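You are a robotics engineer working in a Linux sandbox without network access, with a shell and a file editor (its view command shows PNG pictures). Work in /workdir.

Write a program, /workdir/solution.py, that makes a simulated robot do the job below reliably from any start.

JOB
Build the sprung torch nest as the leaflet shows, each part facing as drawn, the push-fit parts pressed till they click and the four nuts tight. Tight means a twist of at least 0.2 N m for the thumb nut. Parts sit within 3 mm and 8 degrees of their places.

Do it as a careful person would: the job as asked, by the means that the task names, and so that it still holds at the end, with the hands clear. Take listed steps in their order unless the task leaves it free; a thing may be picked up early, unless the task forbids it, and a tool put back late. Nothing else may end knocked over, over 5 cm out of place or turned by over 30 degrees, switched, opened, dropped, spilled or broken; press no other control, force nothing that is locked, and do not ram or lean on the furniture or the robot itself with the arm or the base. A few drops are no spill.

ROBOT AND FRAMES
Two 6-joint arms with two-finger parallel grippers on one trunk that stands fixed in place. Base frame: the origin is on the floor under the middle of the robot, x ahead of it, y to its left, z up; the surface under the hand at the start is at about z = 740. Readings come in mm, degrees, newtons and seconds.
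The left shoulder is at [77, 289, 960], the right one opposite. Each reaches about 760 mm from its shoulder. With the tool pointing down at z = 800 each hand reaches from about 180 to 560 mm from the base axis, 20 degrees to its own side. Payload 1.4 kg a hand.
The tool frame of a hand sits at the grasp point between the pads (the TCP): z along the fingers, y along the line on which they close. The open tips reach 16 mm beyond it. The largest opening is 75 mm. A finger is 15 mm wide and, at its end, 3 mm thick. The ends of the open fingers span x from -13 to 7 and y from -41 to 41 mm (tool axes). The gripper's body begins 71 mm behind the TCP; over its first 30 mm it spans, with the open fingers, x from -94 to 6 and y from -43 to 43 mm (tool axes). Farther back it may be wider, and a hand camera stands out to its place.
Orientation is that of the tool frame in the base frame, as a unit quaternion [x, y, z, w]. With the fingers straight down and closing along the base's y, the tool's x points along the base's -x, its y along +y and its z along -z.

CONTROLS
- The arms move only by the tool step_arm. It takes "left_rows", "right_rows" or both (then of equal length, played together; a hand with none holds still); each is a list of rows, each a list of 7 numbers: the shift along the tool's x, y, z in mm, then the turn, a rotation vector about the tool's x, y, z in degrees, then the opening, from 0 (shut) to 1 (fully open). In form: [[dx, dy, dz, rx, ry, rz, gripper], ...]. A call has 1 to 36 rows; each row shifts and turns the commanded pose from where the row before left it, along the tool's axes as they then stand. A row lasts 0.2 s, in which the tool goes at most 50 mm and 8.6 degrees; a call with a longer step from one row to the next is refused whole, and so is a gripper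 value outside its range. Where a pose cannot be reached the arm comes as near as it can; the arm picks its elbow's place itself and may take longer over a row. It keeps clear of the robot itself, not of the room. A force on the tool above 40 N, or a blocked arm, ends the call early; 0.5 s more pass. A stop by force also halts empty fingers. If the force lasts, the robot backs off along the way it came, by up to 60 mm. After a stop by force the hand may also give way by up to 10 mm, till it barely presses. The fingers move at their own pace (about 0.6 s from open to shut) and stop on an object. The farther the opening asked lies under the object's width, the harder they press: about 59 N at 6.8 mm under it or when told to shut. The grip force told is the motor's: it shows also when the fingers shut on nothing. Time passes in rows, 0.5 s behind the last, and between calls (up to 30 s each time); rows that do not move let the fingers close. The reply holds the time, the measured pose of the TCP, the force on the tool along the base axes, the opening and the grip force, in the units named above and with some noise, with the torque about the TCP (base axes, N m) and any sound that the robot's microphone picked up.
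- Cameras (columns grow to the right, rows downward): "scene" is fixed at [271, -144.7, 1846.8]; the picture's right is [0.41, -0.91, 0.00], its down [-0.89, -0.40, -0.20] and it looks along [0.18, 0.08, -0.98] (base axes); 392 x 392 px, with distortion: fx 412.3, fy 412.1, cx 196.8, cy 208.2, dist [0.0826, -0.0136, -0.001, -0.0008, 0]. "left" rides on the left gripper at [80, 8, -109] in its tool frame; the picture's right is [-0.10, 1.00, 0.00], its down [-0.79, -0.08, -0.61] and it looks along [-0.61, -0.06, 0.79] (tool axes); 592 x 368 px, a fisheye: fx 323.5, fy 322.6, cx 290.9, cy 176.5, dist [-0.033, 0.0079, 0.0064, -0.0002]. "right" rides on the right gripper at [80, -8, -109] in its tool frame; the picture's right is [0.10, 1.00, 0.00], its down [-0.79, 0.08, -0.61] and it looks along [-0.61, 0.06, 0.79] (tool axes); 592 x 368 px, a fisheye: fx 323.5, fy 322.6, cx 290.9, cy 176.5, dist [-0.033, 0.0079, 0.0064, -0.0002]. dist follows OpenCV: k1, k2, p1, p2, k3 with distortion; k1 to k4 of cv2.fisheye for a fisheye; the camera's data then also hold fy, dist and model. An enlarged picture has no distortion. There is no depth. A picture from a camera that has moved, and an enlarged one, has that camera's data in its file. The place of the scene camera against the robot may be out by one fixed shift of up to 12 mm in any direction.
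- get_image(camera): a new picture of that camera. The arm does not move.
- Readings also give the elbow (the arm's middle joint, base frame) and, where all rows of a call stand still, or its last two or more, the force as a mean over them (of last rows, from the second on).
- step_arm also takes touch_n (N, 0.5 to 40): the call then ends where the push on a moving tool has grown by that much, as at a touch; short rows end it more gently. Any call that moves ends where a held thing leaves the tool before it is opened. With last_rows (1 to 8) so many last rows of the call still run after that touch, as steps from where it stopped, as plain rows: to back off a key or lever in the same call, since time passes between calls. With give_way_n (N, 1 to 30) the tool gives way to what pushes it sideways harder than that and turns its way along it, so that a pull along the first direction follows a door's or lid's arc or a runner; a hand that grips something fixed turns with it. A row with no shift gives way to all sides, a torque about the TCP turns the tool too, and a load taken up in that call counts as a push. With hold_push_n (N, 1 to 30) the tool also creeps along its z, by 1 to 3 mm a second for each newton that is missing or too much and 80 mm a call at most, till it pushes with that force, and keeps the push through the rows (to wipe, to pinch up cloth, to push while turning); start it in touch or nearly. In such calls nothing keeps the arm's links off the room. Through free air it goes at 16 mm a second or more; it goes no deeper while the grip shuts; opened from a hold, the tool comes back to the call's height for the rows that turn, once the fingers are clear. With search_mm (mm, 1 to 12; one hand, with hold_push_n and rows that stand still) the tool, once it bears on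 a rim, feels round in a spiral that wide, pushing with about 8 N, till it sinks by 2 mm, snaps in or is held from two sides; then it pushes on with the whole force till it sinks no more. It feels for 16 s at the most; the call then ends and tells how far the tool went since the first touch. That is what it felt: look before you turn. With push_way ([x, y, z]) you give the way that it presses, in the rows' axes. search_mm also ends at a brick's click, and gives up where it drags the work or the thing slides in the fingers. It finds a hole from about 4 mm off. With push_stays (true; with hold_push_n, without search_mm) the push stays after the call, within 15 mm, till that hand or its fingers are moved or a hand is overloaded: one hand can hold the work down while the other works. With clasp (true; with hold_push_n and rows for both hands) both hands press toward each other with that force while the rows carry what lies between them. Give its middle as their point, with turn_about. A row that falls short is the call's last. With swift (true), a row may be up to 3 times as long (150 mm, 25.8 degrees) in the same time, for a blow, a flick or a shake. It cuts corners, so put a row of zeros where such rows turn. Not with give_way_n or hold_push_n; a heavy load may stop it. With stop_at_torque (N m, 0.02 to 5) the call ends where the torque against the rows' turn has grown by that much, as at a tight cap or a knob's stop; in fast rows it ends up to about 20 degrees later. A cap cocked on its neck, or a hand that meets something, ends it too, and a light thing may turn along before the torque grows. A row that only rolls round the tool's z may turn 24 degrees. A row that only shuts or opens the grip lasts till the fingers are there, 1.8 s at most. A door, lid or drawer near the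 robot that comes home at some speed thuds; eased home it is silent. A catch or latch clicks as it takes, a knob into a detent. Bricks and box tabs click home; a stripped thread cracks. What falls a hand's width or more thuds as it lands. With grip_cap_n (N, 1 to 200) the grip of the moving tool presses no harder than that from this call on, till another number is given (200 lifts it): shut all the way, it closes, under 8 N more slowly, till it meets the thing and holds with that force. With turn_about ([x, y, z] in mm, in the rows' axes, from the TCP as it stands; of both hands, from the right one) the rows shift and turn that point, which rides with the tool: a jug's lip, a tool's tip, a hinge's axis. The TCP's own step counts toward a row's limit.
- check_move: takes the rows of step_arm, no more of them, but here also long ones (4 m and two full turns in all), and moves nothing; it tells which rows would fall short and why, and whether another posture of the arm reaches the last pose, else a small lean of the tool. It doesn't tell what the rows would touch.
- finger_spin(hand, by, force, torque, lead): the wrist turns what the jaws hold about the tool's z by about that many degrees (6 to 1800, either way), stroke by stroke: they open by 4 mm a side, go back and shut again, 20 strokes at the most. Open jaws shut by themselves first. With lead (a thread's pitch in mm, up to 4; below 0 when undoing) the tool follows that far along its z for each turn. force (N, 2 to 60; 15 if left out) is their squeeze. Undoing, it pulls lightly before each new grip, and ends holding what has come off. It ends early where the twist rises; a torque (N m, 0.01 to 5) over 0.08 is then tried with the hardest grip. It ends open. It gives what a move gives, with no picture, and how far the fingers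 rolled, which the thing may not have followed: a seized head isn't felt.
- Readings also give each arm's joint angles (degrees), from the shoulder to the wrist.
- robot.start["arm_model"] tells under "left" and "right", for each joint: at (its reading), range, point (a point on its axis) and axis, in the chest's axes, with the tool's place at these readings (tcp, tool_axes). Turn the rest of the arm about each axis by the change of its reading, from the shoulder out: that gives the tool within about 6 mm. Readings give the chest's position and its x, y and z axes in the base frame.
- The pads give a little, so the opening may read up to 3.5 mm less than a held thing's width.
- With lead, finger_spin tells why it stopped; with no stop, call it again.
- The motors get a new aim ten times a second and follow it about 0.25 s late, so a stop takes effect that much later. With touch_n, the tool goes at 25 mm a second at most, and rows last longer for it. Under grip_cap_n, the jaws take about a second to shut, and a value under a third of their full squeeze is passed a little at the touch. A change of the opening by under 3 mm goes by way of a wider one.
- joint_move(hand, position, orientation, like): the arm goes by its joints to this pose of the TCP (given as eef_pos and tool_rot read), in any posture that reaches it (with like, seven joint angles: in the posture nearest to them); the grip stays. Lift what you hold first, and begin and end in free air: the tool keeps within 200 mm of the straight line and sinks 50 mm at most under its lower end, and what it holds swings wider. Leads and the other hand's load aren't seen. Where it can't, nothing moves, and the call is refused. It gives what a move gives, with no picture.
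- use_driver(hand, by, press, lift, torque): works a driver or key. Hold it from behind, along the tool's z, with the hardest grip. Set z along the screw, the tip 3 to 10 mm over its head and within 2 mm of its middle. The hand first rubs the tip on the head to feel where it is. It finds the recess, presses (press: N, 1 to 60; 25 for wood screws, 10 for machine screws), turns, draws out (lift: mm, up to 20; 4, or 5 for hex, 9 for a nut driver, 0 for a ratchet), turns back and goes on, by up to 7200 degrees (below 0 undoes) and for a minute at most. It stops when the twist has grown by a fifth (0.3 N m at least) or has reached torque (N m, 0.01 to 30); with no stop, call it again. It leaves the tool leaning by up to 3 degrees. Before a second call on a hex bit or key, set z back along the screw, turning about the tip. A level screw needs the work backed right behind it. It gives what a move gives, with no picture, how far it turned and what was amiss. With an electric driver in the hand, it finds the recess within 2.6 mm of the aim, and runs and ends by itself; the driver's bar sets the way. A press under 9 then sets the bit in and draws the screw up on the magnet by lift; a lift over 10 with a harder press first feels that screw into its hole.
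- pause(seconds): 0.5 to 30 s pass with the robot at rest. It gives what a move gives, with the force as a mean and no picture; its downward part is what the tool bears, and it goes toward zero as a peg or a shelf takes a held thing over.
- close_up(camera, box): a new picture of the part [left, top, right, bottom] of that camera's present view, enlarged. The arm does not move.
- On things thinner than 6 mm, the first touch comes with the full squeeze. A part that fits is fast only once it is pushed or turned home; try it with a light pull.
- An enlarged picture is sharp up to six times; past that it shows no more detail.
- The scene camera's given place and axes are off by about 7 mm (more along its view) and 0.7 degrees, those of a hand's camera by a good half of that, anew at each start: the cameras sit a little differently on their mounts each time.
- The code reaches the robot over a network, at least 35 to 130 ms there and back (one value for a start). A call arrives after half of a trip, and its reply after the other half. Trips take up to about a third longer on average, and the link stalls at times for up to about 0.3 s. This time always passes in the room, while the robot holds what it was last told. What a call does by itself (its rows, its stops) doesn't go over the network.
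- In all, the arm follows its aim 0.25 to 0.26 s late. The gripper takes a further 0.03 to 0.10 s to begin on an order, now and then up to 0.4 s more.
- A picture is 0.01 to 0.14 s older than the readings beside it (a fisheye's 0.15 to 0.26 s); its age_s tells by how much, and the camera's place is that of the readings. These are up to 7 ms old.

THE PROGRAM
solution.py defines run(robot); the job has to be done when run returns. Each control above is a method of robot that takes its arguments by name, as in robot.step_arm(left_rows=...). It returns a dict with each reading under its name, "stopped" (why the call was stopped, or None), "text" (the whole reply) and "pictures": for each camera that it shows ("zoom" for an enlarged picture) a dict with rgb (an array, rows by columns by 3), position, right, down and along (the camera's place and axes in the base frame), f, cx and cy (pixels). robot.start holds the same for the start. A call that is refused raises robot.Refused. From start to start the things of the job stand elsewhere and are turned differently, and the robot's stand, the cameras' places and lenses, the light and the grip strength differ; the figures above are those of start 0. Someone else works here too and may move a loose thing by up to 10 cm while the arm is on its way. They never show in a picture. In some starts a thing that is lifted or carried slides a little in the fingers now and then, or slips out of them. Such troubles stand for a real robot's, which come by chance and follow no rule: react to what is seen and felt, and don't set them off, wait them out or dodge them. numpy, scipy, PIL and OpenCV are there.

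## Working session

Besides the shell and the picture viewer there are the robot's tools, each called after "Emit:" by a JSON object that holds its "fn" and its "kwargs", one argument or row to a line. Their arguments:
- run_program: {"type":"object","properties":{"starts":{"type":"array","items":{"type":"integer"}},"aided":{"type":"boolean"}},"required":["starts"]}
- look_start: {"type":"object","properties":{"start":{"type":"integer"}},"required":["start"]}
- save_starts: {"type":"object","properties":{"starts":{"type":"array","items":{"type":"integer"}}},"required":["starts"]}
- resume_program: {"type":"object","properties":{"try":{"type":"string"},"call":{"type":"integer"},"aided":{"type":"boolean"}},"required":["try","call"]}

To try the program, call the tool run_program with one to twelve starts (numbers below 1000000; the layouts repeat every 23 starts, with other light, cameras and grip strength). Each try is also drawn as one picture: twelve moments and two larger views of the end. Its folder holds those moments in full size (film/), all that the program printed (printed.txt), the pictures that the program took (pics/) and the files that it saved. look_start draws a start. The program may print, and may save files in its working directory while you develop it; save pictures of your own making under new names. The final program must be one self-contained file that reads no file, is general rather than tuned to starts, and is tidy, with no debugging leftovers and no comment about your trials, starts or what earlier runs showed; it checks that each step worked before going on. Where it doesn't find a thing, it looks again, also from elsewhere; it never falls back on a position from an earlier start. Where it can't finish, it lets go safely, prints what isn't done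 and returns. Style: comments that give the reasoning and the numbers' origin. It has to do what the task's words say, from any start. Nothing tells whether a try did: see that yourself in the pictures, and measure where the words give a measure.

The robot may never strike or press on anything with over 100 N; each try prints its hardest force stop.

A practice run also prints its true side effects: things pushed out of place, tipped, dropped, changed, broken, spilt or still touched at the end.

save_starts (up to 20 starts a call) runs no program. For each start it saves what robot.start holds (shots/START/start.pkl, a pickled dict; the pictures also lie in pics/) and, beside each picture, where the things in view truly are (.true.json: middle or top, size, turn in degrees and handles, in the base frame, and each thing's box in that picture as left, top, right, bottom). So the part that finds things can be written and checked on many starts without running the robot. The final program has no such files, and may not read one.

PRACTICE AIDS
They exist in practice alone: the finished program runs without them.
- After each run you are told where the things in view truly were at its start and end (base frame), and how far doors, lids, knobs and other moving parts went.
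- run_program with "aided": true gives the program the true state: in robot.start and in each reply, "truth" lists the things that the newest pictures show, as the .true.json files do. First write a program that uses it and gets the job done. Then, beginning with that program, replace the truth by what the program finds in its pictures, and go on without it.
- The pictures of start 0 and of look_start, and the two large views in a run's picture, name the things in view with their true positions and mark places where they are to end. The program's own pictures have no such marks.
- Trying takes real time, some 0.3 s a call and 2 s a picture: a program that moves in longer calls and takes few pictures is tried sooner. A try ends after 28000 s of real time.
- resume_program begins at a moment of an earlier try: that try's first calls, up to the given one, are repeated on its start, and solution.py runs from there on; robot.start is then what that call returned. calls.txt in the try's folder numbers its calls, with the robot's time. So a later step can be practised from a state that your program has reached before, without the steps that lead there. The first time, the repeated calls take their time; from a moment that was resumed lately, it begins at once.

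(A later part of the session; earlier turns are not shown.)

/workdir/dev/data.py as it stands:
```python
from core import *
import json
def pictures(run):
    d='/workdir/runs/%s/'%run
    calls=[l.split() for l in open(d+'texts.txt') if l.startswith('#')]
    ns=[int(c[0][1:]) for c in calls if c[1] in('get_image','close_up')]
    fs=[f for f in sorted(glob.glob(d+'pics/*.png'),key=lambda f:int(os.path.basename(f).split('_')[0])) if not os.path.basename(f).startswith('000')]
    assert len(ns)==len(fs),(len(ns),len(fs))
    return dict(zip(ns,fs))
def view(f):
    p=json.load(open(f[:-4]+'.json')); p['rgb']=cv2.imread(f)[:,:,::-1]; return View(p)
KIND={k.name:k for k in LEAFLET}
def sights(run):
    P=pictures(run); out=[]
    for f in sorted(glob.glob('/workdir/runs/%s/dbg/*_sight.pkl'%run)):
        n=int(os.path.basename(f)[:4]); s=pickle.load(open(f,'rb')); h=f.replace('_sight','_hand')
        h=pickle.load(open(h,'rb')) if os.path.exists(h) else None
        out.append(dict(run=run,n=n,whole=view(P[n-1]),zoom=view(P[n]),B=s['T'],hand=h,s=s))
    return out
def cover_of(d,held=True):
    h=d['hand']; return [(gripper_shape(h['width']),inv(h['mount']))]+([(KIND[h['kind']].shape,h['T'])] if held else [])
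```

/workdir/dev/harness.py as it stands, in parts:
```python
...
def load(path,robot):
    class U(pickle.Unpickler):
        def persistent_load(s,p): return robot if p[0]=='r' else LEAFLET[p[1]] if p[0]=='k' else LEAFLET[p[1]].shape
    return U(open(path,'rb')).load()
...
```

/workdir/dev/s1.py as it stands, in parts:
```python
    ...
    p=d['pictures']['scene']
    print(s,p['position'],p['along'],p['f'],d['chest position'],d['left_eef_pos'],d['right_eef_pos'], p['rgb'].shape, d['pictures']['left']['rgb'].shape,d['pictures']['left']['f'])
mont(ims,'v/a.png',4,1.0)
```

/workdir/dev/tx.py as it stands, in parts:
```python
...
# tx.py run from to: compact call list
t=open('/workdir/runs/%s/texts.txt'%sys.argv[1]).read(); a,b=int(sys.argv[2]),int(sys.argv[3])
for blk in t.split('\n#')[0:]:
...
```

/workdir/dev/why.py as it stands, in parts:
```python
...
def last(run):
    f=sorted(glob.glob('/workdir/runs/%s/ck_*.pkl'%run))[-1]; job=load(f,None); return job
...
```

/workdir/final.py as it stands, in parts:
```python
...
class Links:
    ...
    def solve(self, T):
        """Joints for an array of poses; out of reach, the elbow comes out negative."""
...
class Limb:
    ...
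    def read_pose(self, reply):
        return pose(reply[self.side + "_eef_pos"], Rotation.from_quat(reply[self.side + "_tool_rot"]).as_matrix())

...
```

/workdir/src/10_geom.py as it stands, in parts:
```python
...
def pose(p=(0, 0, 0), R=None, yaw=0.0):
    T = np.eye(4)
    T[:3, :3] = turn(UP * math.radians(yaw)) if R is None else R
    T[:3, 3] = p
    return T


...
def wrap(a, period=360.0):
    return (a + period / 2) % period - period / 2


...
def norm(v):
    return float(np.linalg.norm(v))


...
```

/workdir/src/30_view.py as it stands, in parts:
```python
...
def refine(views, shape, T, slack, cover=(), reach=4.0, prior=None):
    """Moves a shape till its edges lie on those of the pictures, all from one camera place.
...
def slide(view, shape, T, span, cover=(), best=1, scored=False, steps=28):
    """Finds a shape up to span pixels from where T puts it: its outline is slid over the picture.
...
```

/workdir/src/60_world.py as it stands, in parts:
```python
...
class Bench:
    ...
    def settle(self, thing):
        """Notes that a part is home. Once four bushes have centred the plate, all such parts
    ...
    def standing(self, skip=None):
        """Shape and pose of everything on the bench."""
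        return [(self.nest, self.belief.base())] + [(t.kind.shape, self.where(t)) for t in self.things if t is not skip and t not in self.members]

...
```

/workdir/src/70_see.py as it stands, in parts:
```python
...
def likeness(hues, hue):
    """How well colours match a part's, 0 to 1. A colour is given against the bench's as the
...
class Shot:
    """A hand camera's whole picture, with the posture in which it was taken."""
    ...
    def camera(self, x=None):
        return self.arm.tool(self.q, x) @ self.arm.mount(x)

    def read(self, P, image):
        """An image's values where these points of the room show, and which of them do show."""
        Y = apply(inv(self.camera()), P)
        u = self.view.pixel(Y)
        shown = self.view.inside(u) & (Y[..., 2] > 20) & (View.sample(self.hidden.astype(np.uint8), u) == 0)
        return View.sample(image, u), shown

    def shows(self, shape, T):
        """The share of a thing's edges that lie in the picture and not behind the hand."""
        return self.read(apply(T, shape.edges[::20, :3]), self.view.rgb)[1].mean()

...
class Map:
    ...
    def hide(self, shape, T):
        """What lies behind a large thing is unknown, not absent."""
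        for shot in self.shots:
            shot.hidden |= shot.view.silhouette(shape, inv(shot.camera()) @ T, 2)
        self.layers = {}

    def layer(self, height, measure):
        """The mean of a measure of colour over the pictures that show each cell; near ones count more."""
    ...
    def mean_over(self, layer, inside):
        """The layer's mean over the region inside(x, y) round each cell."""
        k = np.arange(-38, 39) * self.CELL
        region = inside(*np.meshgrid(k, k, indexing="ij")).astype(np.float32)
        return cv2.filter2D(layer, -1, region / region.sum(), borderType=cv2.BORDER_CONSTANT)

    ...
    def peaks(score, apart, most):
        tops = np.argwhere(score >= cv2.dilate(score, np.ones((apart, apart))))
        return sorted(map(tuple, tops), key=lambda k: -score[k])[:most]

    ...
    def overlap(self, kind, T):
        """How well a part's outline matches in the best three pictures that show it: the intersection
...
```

```bash
cd /workdir; python3 - <<'E'
import json,glob
print(glob.glob('/workdir/shots/pics/*true*')[:4])
d=json.load(open(glob.glob('/workdir/shots/pics/*true*')[0])); print(type(d), (d[:2] if isinstance(d,list) else {k:str(v)[:300] for k,v in d.items()}))
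E
cat dev/dry.py | head -30
```

```text
[]
from early import *
import core
def dry(job,say=print):
    b=job.bench; n=0
    def carry(th,seat):
        th.looked_at=True; t0=time.time(); leg=b.plan(th,seat)
        end=(b.belief.base() if leg.last else np.eye(4))@leg.end
        if not leg.last: say('   ',th.kind.name,'BY' if seat is None else '',leg.arm.side,'skew',leg.skew,describe(leg.arm,th.T@leg.grasp).split(' q')[0],'->',describe(leg.arm,end@leg.grasp).split(' q')[0],'%.1fs'%(time.time()-t0))
        if leg.last: th.T,th.fitted=seat,True
        else: th.T=leg.end
    for _ in range(6):
        th=b.in_the_way()
        if th is None: break
        carry(th,None); n+=1
    for kind in LEAFLET:
        for seat in kind.seats:
            for _ in range(4):
                if b.seated(kind,seat) or not b.loose(kind): break
                th=b.easiest(kind,seat)
                carry(th,seat); n+=1
            if kind is NUT and b.seated(kind,seat): b.plan_strokes(b.seated(kind,seat))
    return n
if __name__=='__main__':
  for run in RUNS[int(sys.argv[1])::2]:
    job=surveyed(run); print('==',run,job.belief.base()[:2,3]); t0=time.time()
    try: print('carries',dry(job),'%.0fs'%(time.time()-t0))
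    except Trouble as e: print('FAIL',e)Traceback (most recent call last):
  File "<stdin>", line 3, in <module>
IndexError: list index out of range
```

```bash
cd /workdir; ls shots/pics | head -8; find . -name "*.true.json" | head -3; cat dev/see1.py | head -24
```

```text
./shots/3/pics/000_scene.true.json
./shots/3/pics/000_right.true.json
./shots/3/pics/000_left.true.json
from core import *
import json,time
class Shot:
    def __init__(s,arm,q,width,pic):
        s.arm,s.q,s.view=arm,q,View(pic); s.cover=[(gripper_shape(width),inv(arm.mount()))]
    def camera(s,x=None): return s.arm.tool(s.q,x)@s.arm.mount(x)
    def look(s,P,image):
        Y=apply(inv(s.camera()),P.reshape(-1,3)); u=s.view.pixel(Y); g,Tg=s.cover[0]
        ok=s.view.inside(u)&(Y[:,2]>20); ok[ok]=~g.hides(inv(Tg)[:3,3],apply(inv(Tg),Y[ok]),3)
        return s.view.sample(image,u).reshape(P.shape[:-1]+image.shape[2:]),ok.reshape(P.shape[:-1])
def load(run):
    d=pickle.load(open(f'../runs/{run}/data.pkl','rb')); st=d['start']; bel=Belief(); arms={h:Limb(h,st,bel) for h in('left','right')}
    for h,a in arms.items():
        v=View(st['pictures'][h]); g=gripper_shape(st[h+'_gripper_width']); T0=inv(a.mount())
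        f=max([refine([v],g,T,[5,5,5,.3,.3,.3],(),8,T0) for T in slide(v,g,T0,35,(),4)],key=lambda f:f.share)
        bel.learn(lambda x:inv(a.mount(x)),f)
    return bel,arms,[Shot(arms[h],q,w,p) for h,q,w,p,_ in d['pics']]
def truth(run):
    n=run.split('start')[1]; out={}
    for c in('scene','left','right'):
        for t in json.load(open(f'../shots/{n}/pics/000_{c}.true.json'))['things']: out[t['name'],tuple(t['centre'])]=t
    return list(out.values())
CELL=5.; XS,YS=np.arange(200,860,CELL),np.arange(-560,460,CELL)
def darkmap(shots,z):ls: cannot access 'shots/pics': No such file or directory
```

```bash
cd /workdir; cat > dev/surv.py <<'E'
from data import *
from harness import load
import re,core
def replies(run):
    out={}
    for blk in open('/workdir/runs/%s/texts.txt'%run).read().split('\n#'):
        blk=blk.lstrip('#'); n=int(blk.split()[0]); d={}
        for l in blk.splitlines()[1:]:
            k,_,v=l.partition(': ')
            try: d[k]=json.loads(v)
            except Exception: pass
        out[n]=d
    return out
def old(run,pat):
    job=load(sorted(glob.glob('/workdir/runs/%s/ck_%s*.pkl'%(run,pat)))[0],None); b=job.bench
    if 'members' not in b.__dict__:
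        b.nest,b.members=BASE,[]
        for t in b.things: t.home=False; t.lead=0; t.staged=0
        for t in b.things:
            if t.fitted and (t.kind is not NUT or t.tight):
                if t.kind is NUT: t.T[2,3]=NUT_HOME
                b.settle(t)
    return job
def shots_of(run,job,lo,hi):
    P=pictures(run); R=replies(run); out=[]; last=None
    for n in sorted(R):
        if 'left_eef_pos' in R[n]: last=R[n]
        if lo<=n<=hi and n in P and 'zoom' not in P[n]:
            a=job.arms['right' in P[n]]; a.q=a.links.solve(a.read_pose(last)); a.width=last[a.side+'_gripper_width']
            p=json.load(open(P[n][:-4]+'.json')); p['rgb']=cv2.imread(P[n])[:,:,::-1]; out.append(Shot(a,p))
    return out
def truth(layout):
    out={}
    for c in('scene','left','right'):
        for t in json.load(open(f'/workdir/shots/{layout}/pics/000_{c}.true.json'))['things']: out[t['name'],tuple(t['centre'])]=t
    return list(out.values())
E
cat > dev/t1.py <<'E'
from surv import *
for s in range(23,35)[int(sys.argv[1])::2]:
    run='041_start%d'%s; job=old(run,'*survey'); shots=shots_of(run,job,0,22); chart=Map(shots)
    for shape,T in job.bench.standing():
        if shape is not BUSH.shape and shape is not TUBE.shape and (shape is BASE or shape in (PLATE.shape,RING.shape,SENSOR.shape)): chart.hide(shape,T)
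    print('==',s)
    for kind in (TUBE,BUSH):
        r = min(kind.radius, np.nanmin(kind.widths) / 2 + 2)
        layers=[chart.layer(z,lambda h:likeness(h,None)) for z in ((12,22,55,95) if kind is TUBE else (12,))]
        disc=np.min([chart.mean_over(m,lambda x,y:np.hypot(x,y)<=r) for m in layers],0)
        ring=lambda x,y:np.abs(np.hypot(x,y)-kind.radius-12)<5
        sect=np.sort([chart.mean_over(layers[0],lambda x,y:ring(x,y)&(np.abs(wrap(np.degrees(np.arctan2(y,x))-a))<=23)) for a in range(0,360,45)],0)
        score=disc-sect[:6].mean(0)*(1.5 if kind is BUSH else .5)
        for k in chart.peaks(score,1+2*int(kind.radius/3),9 if kind is BUSH else 3):
            if score[k]<0.2: continue
            T=pose(chart.grid[k]); es=[]
            for shot in sorted(shots,key=lambda s:-s.shows(kind.shape,T)/norm(s.camera()[:3,3]-T[:3,3]))[:3]:
                S=inv(shot.camera())@T
                if shot.shows(kind.shape,T)>0.7: es.append(refine([shot.view],kind.shape,slide(shot.view,kind.shape,S,8,[shot.fingers])[0],[8,8,2,1,1,.1],[shot.fingers],2,S).share)
            known=min([norm((t.T-T)[:2,3]) for t in job.bench.things if t.kind is kind]+[999])
            print('  ',kind.name,chart.grid[k][:2],'score %.2f iou %.2f'%(score[k],chart.overlap(kind,T)),'edges',np.array(es),'*' if known<15 else '')
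        if kind is TUBE:
            for t in job.bench.things:
                if t.kind is TUBE: chart.hide(TUBE.shape,t.T)
E
cd dev; (python3 t1.py 0 > /tmp/a0 2>&1 & python3 t1.py 1 > /tmp/a1 2>&1; wait); cat /tmp/a0 /tmp/a1
```

```text
== 23
   tube [ 432. -276.] score 0.67 iou 0.65 edges [0.77 0.56 0.8 ] *
   tube [ 816. -428.] score 0.65 iou 0.13 edges [0.19 0.1  0.09] 
   tube [740. -40.] score 0.64 iou 0.42 edges [0.29 0.39 0.42] 
   guide bush [356. -44.] score 0.85 iou 0.87 edges [0.66 0.75 0.72] *
   guide bush [512. 160.] score 0.83 iou 0.84 edges [0.74 0.76 0.78] *
   guide bush [ 320. -300.] score 0.82 iou 0.83 edges [0.73 0.83 0.71] *
   guide bush [732.  84.] score 0.77 iou 0.42 edges [0.4  0.46 0.43] 
   guide bush [ 764. -380.] score 0.73 iou 0.60 edges [0.72 0.54 0.48] *
   guide bush [732. 124.] score 0.68 iou 0.47 edges [0.44 0.37 0.36] 
   guide bush [ 828. -532.] score 0.58 iou 0.13 edges [0. 0. 0.] 
   guide bush [ 736. -252.] score 0.48 iou 0.52 edges [0.32 0.41 0.48] 
   guide bush [736.  -8.] score 0.47 iou 0.54 edges [0.32 0.32 0.33] 
== 25
   tube [ 728. -176.] score 0.76 iou 0.57 edges [0.58 0.51 0.64] *
   tube [816.  40.] score 0.66 iou 0.30 edges [0.35 0.24] 
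   tube [ 816. -440.] score 0.65 iou 0.10 edges [0.05 0.03 0.1 ] 
   guide bush [ 512. -276.] score 0.88 iou 0.87 edges [0.68 0.71 0.79] *
   guide bush [ 504. -220.] score 0.87 iou 0.84 edges [0.72 0.78 0.72] *
   guide bush [416. -92.] score 0.85 iou 0.89 edges [0.7  0.63 0.72] *
   guide bush [368. -44.] score 0.82 iou 0.87 edges [0.63 0.69 0.74] *
   guide bush [772.  80.] score 0.73 iou 0.38 edges [0.31 0.38] 
   guide bush [768. 108.] score 0.69 iou 0.32 edges [0.49 0.47 0.35] 
   guide bush [ 828. -532.] score 0.63 iou 0.15 edges [0. 0. 0.] 
   guide bush [ 824. -272.] score 0.56 iou 0.36 edges [0.3  0.41 0.54] 
   guide bush [224. 428.] score 0.55 iou 0.28 edges [0.11 0.14] 
== 27
   tube [ 684. -360.] score 0.81 iou 0.57 edges [0.59 0.53 0.72] *
   tube [ 816. -428.] score 0.66 iou 0.17 edges [0.14 0.13 0.1 ] 
   tube [752. -20.] score 0.64 iou 0.36 edges [0.34 0.34 0.4 ] 
   guide bush [ 452. -248.] score 0.87 iou 0.88 edges [0.69 0.85 0.79] *
   guide bush [ 680. -208.] score 0.87 iou 0.86 edges [0.82 0.7  0.87] *
   guide bush [ 360. -136.] score 0.85 iou 0.88 edges [0.75 0.86 0.76] *
   guide bush [672.  16.] score 0.84 iou 0.73 edges [0.7  0.69 0.75] *
   guide bush [748. 104.] score 0.80 iou 0.36 edges [0.42 0.34 0.51] 
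   guide bush [748. 140.] score 0.66 iou 0.35 edges [0.39 0.37 0.47] 
   guide bush [ 828. -532.] score 0.60 iou 0.17 edges [0.   0.18 0.  ] 
   guide bush [ 748. -100.] score 0.50 iou 0.45 edges [0.39 0.41 0.33] 
   guide bush [ 744. -232.] score 0.48 iou 0.53 edges [0.35 0.35 0.41] 
== 29
   tube [ 488. -328.] score 0.72 iou 0.66 edges [0.87 0.72 0.64] *
   tube [ 816. -432.] score 0.64 iou 0.11 edges [0.17 0.12 0.06] 
   tube [740. -52.] score 0.61 iou 0.32 edges [0.29 0.38 0.44] 
   guide bush [ 420. -116.] score 0.83 iou 0.82 edges [0.79 0.86 0.8 ] *
   guide bush [324. -44.] score 0.83 iou 0.86 edges [0.74 0.79 0.81] *
   guide bush [ 356. -124.] score 0.83 iou 0.85 edges [0.8  0.8  0.77] *
   guide bush [ 592. -368.] score 0.81 iou 0.79 edges [0.86 0.62 0.92] *
   guide bush [732.  76.] score 0.78 iou 0.41 edges [0.4  0.45 0.36] 
   guide bush [732. 104.] score 0.66 iou 0.36 edges [0.46 0.49 0.48] 
   guide bush [ 828. -532.] score 0.60 iou 0.17 edges [0. 0. 0.] 
   guide bush [ 736. -264.] score 0.50 iou 0.47 edges [0.34 0.36 0.55] 
   guide bush [828.  84.] score 0.49 iou 0.32 edges [0.52 0.41 0.32] 
== 31
   tube [ 556. -404.] score 0.76 iou 0.58 edges [0.73 0.65] *
   tube [ 816. -520.] score 0.66 iou 0.12 edges [0.09 0.08 0.15] 
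   tube [732. -48.] score 0.65 iou 0.41 edges [0.26 0.42 0.43] 
   guide bush [ 468. -296.] score 0.88 iou 0.88 edges [0.6  0.88 0.79] *
   guide bush [ 404. -272.] score 0.86 iou 0.87 edges [0.77 0.78 0.77] *
   guide bush [ 300. -184.] score 0.84 iou 0.86 edges [0.81 0.81 0.93] *
   guide bush [ 452. -360.] score 0.83 iou 0.78 edges [0.79 0.71 0.81] *
   guide bush [724.  80.] score 0.81 iou 0.40 edges [0.44 0.33 0.46] 
   guide bush [720. 116.] score 0.69 iou 0.46 edges [0.45 0.55 0.58] 
   guide bush [ 828. -532.] score 0.64 iou 0.17 edges [0.09 0.1  0.3 ] 
   guide bush [728. -12.] score 0.53 iou 0.50 edges [0.29 0.42 0.39] 
   guide bush [ 828. -136.] score 0.51 iou 0.29 edges [0.37 0.39 0.55] 
== 33
   tube [ 656. -116.] score 0.77 iou 0.63 edges [0.53 0.72] *
   tube [ 816. -432.] score 0.66 iou 0.09 edges [0.05 0.13 0.08] 
   tube [716. -12.] score 0.65 iou 0.40 edges [0.29 0.34 0.39] 
   guide bush [ 744. -296.] score 0.89 iou 0.87 edges [0.87 0.74 0.78] *
   guide bush [ 580. -360.] score 0.85 iou 0.83 edges [0.76 0.95 0.73] *
   guide bush [ 400. -116.] score 0.83 iou 0.86 edges [0.6  0.87 0.79] *
   guide bush [704. 116.] score 0.80 iou 0.37 edges [0.41 0.4  0.36] 
   guide bush [ 656. -392.] score 0.79 iou 0.53 edges [0.82 0.73 0.81] *
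   guide bush [704. 152.] score 0.68 iou 0.33 edges [0.45 0.29 0.42] 
   guide bush [ 828. -220.] score 0.60 iou 0.32 edges [0.41 0.35 0.4 ] 
   guide bush [828. 184.] score 0.53 iou 0.30 edges [0.27 0.35 0.25] 
   guide bush [ 828. -532.] score 0.53 iou 0.13 edges [0. 0. 0.] 
== 24
   tube [ 760. -420.] score 0.69 iou 0.54 edges [0.66 0.75] *
   tube [740. -92.] score 0.61 iou 0.41 edges [0.38 0.45 0.39] 
   tube [ 756. -520.] score 0.60 iou 0.20 edges [0.14 0.23 0.23] 
   guide bush [ 392. -168.] score 0.86 iou 0.88 edges [0.78 0.64 0.91] *
   guide bush [ 444. -104.] score 0.86 iou 0.88 edges [0.74 0.78 0.75] *
   guide bush [ 448. -320.] score 0.85 iou 0.88 edges [0.78 0.77 0.66] *
   guide bush [ 400. -348.] score 0.84 iou 0.90 edges [0.8  0.82 0.78] *
   guide bush [724.  36.] score 0.74 iou 0.41 edges [0.4  0.4  0.39] 
   guide bush [724.  68.] score 0.69 iou 0.46 edges [0.32 0.5  0.41] 
   guide bush [768.  56.] score 0.58 iou 0.43 edges [0.52 0.43 0.38] 
   guide bush [ 828. -188.] score 0.51 iou 0.32 edges [0.38 0.41 0.39] 
   guide bush [ 828. -456.] score 0.50 iou 0.44 edges [0.55 0.25 0.57] 
== 26
   tube [ 680. -200.] score 0.79 iou 0.73 edges [0.76 0.71 0.69] *
   tube [748. -44.] score 0.62 iou 0.42 edges [0.42 0.39 0.51] 
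   tube [ 816. -524.] score 0.62 iou 0.12 edges [0.1  0.09] 
   guide bush [668. -76.] score 0.87 iou 0.74 edges [0.81 0.78 0.76] *
   guide bush [384. -88.] score 0.82 iou 0.87 edges [0.82 0.74 0.79] *
   guide bush [ 392. -412.] score 0.82 iou 0.83 edges [0.78 0.78] *
   guide bush [736.  84.] score 0.79 iou 0.39 edges [0.48 0.44 0.45] 
   guide bush [732. 116.] score 0.70 iou 0.37 edges [0.43 0.48 0.38] 
   guide bush [ 828. -532.] score 0.63 iou 0.16 edges [0.11 0.35 0.24] 
   guide bush [ 336. -468.] score 0.60 iou 0.38 edges [0.84 0.89 0.65] 
   guide bush [ 744. -256.] score 0.57 iou 0.49 edges [0.37 0.37 0.46] 
   guide bush [ 744. -120.] score 0.53 iou 0.49 edges [0.43 0.44 0.34] 
== 28
   tube [ 380. -412.] score 0.72 iou 0.69 edges [0.8  0.7  0.78] *
   tube [ 508. -520.] score 0.64 iou 0.11 edges [0.06 0.1  0.1 ] 
   tube [ 244. -520.] score 0.63 iou 0.08 edges [0.11] 
   guide bush [ 576. -316.] score 0.87 iou 0.86 edges [0.83 0.67 0.83] *
   guide bush [ 672. -280.] score 0.86 iou 0.82 edges [0.85 0.59 0.82] *
   guide bush [ 488. -272.] score 0.85 iou 0.85 edges [0.69 0.72 0.78] *
   guide bush [412. -12.] score 0.82 iou 0.84 edges [0.84 0.71 0.79] *
   guide bush [732.  12.] score 0.74 iou 0.40 edges [0.34 0.41 0.36] 
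   guide bush [ 828. -532.] score 0.65 iou 0.18 edges [0.   0.1  0.15] 
   guide bush [732.  44.] score 0.62 iou 0.34 edges [0.49 0.54 0.47] 
   guide bush [736.  68.] score 0.59 iou 0.46 edges [0.47 0.54 0.5 ] 
   guide bush [776.  36.] score 0.56 iou 0.43 edges [0.49 0.38 0.38] 
== 30
   tube [ 640. -460.] score 0.75 iou 0.59 edges [0.78 0.54 0.59] *
   tube [ 732. -524.] score 0.63 iou 0.19 edges [0.12 0.16 0.25] 
   tube [ 744. -184.] score 0.63 iou 0.44 edges [0.38 0.31 0.32] 
   guide bush [ 696. -184.] score 0.86 iou 0.75 edges [0.81 0.75 0.8 ] *
   guide bush [ 428. -280.] score 0.85 iou 0.86 edges [0.74 0.84 0.66] *
   guide bush [ 588. -460.] score 0.84 iou 0.67 edges [0.79 0.61 0.45] *
   guide bush [ 496. -440.] score 0.82 iou 0.81 edges [0.72 0.68 0.49] *
   guide bush [736. -56.] score 0.73 iou 0.36 edges [0.46 0.37 0.37] 
   guide bush [ 584. -532.] score 0.67 iou 0.29 edges [0.27 0.26 0.41] 
   guide bush [ 556. -532.] score 0.65 iou 0.31 edges [0.26 0.31 0.43] 
   guide bush [ 668. -532.] score 0.64 iou 0.39 edges [0.29] 
   guide bush [736. -24.] score 0.63 iou 0.35 edges [0.46 0.38 0.38] 
== 32
   tube [ 584. -412.] score 0.78 iou 0.59 edges [0.82 0.57] *
   tube [816.   8.] score 0.66 iou 0.38 edges [0.34 0.42] 
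   tube [ 816. -476.] score 0.63 iou 0.10 edges [0.11 0.05 0.09] 
   guide bush [ 436. -316.] score 0.84 iou 0.84 edges [0.88 0.85 0.83] *
   guide bush [ 628. -264.] score 0.84 iou 0.81 edges [0.83 0.74 0.88] *
   guide bush [ 368. -124.] score 0.80 iou 0.85 edges [0.73 0.82 0.87] *
   guide bush [776.  52.] score 0.73 iou 0.38 edges [0.48 0.49 0.43] 
   guide bush [ 732. -436.] score 0.73 iou 0.62 edges [0.82 0.87 0.77] *
   guide bush [ 828. -532.] score 0.63 iou 0.15 edges [0.   0.11 0.4 ] 
   guide bush [772.  80.] score 0.63 iou 0.37 edges [0.48 0.42 0.35] 
   guide bush [776. 112.] score 0.59 iou 0.46 edges [0.59 0.48 0.47] 
   guide bush [ 768. -288.] score 0.48 iou 0.50 edges [0.39 0.35 0.52] 
== 34
   tube [ 656. -312.] score 0.83 iou 0.75 edges [0.8  0.7  0.77] *
   tube [736. -40.] score 0.63 iou 0.30 edges [0.32 0.32] 
   tube [732.  16.] score 0.61 iou 0.34 edges [0.29 0.31 0.26] 
   guide bush [ 416. -256.] score 0.84 iou 0.88 edges [0.85 0.86 0.88] *
   guide bush [ 592. -272.] score 0.82 iou 0.84 edges [0.9  0.83 0.85] *
   guide bush [ 612. -200.] score 0.82 iou 0.82 edges [0.91 0.9  0.78] *
   guide bush [412. -68.] score 0.81 iou 0.87 edges [0.82 0.8  0.81] *
   guide bush [732.  84.] score 0.75 iou 0.39 edges [0.43 0.38 0.49] 
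   guide bush [728. 120.] score 0.66 iou 0.40 edges [0.36 0.39 0.39] 
   guide bush [ 828. -532.] score 0.57 iou 0.17 edges [0. 0. 0.] 
   guide bush [ 732. -120.] score 0.50 iou 0.47 edges [0.4  0.39 0.3 ] 
   guide bush [732.  -8.] score 0.50 iou 0.51 edges [0.43 0.47 0.62] 
```

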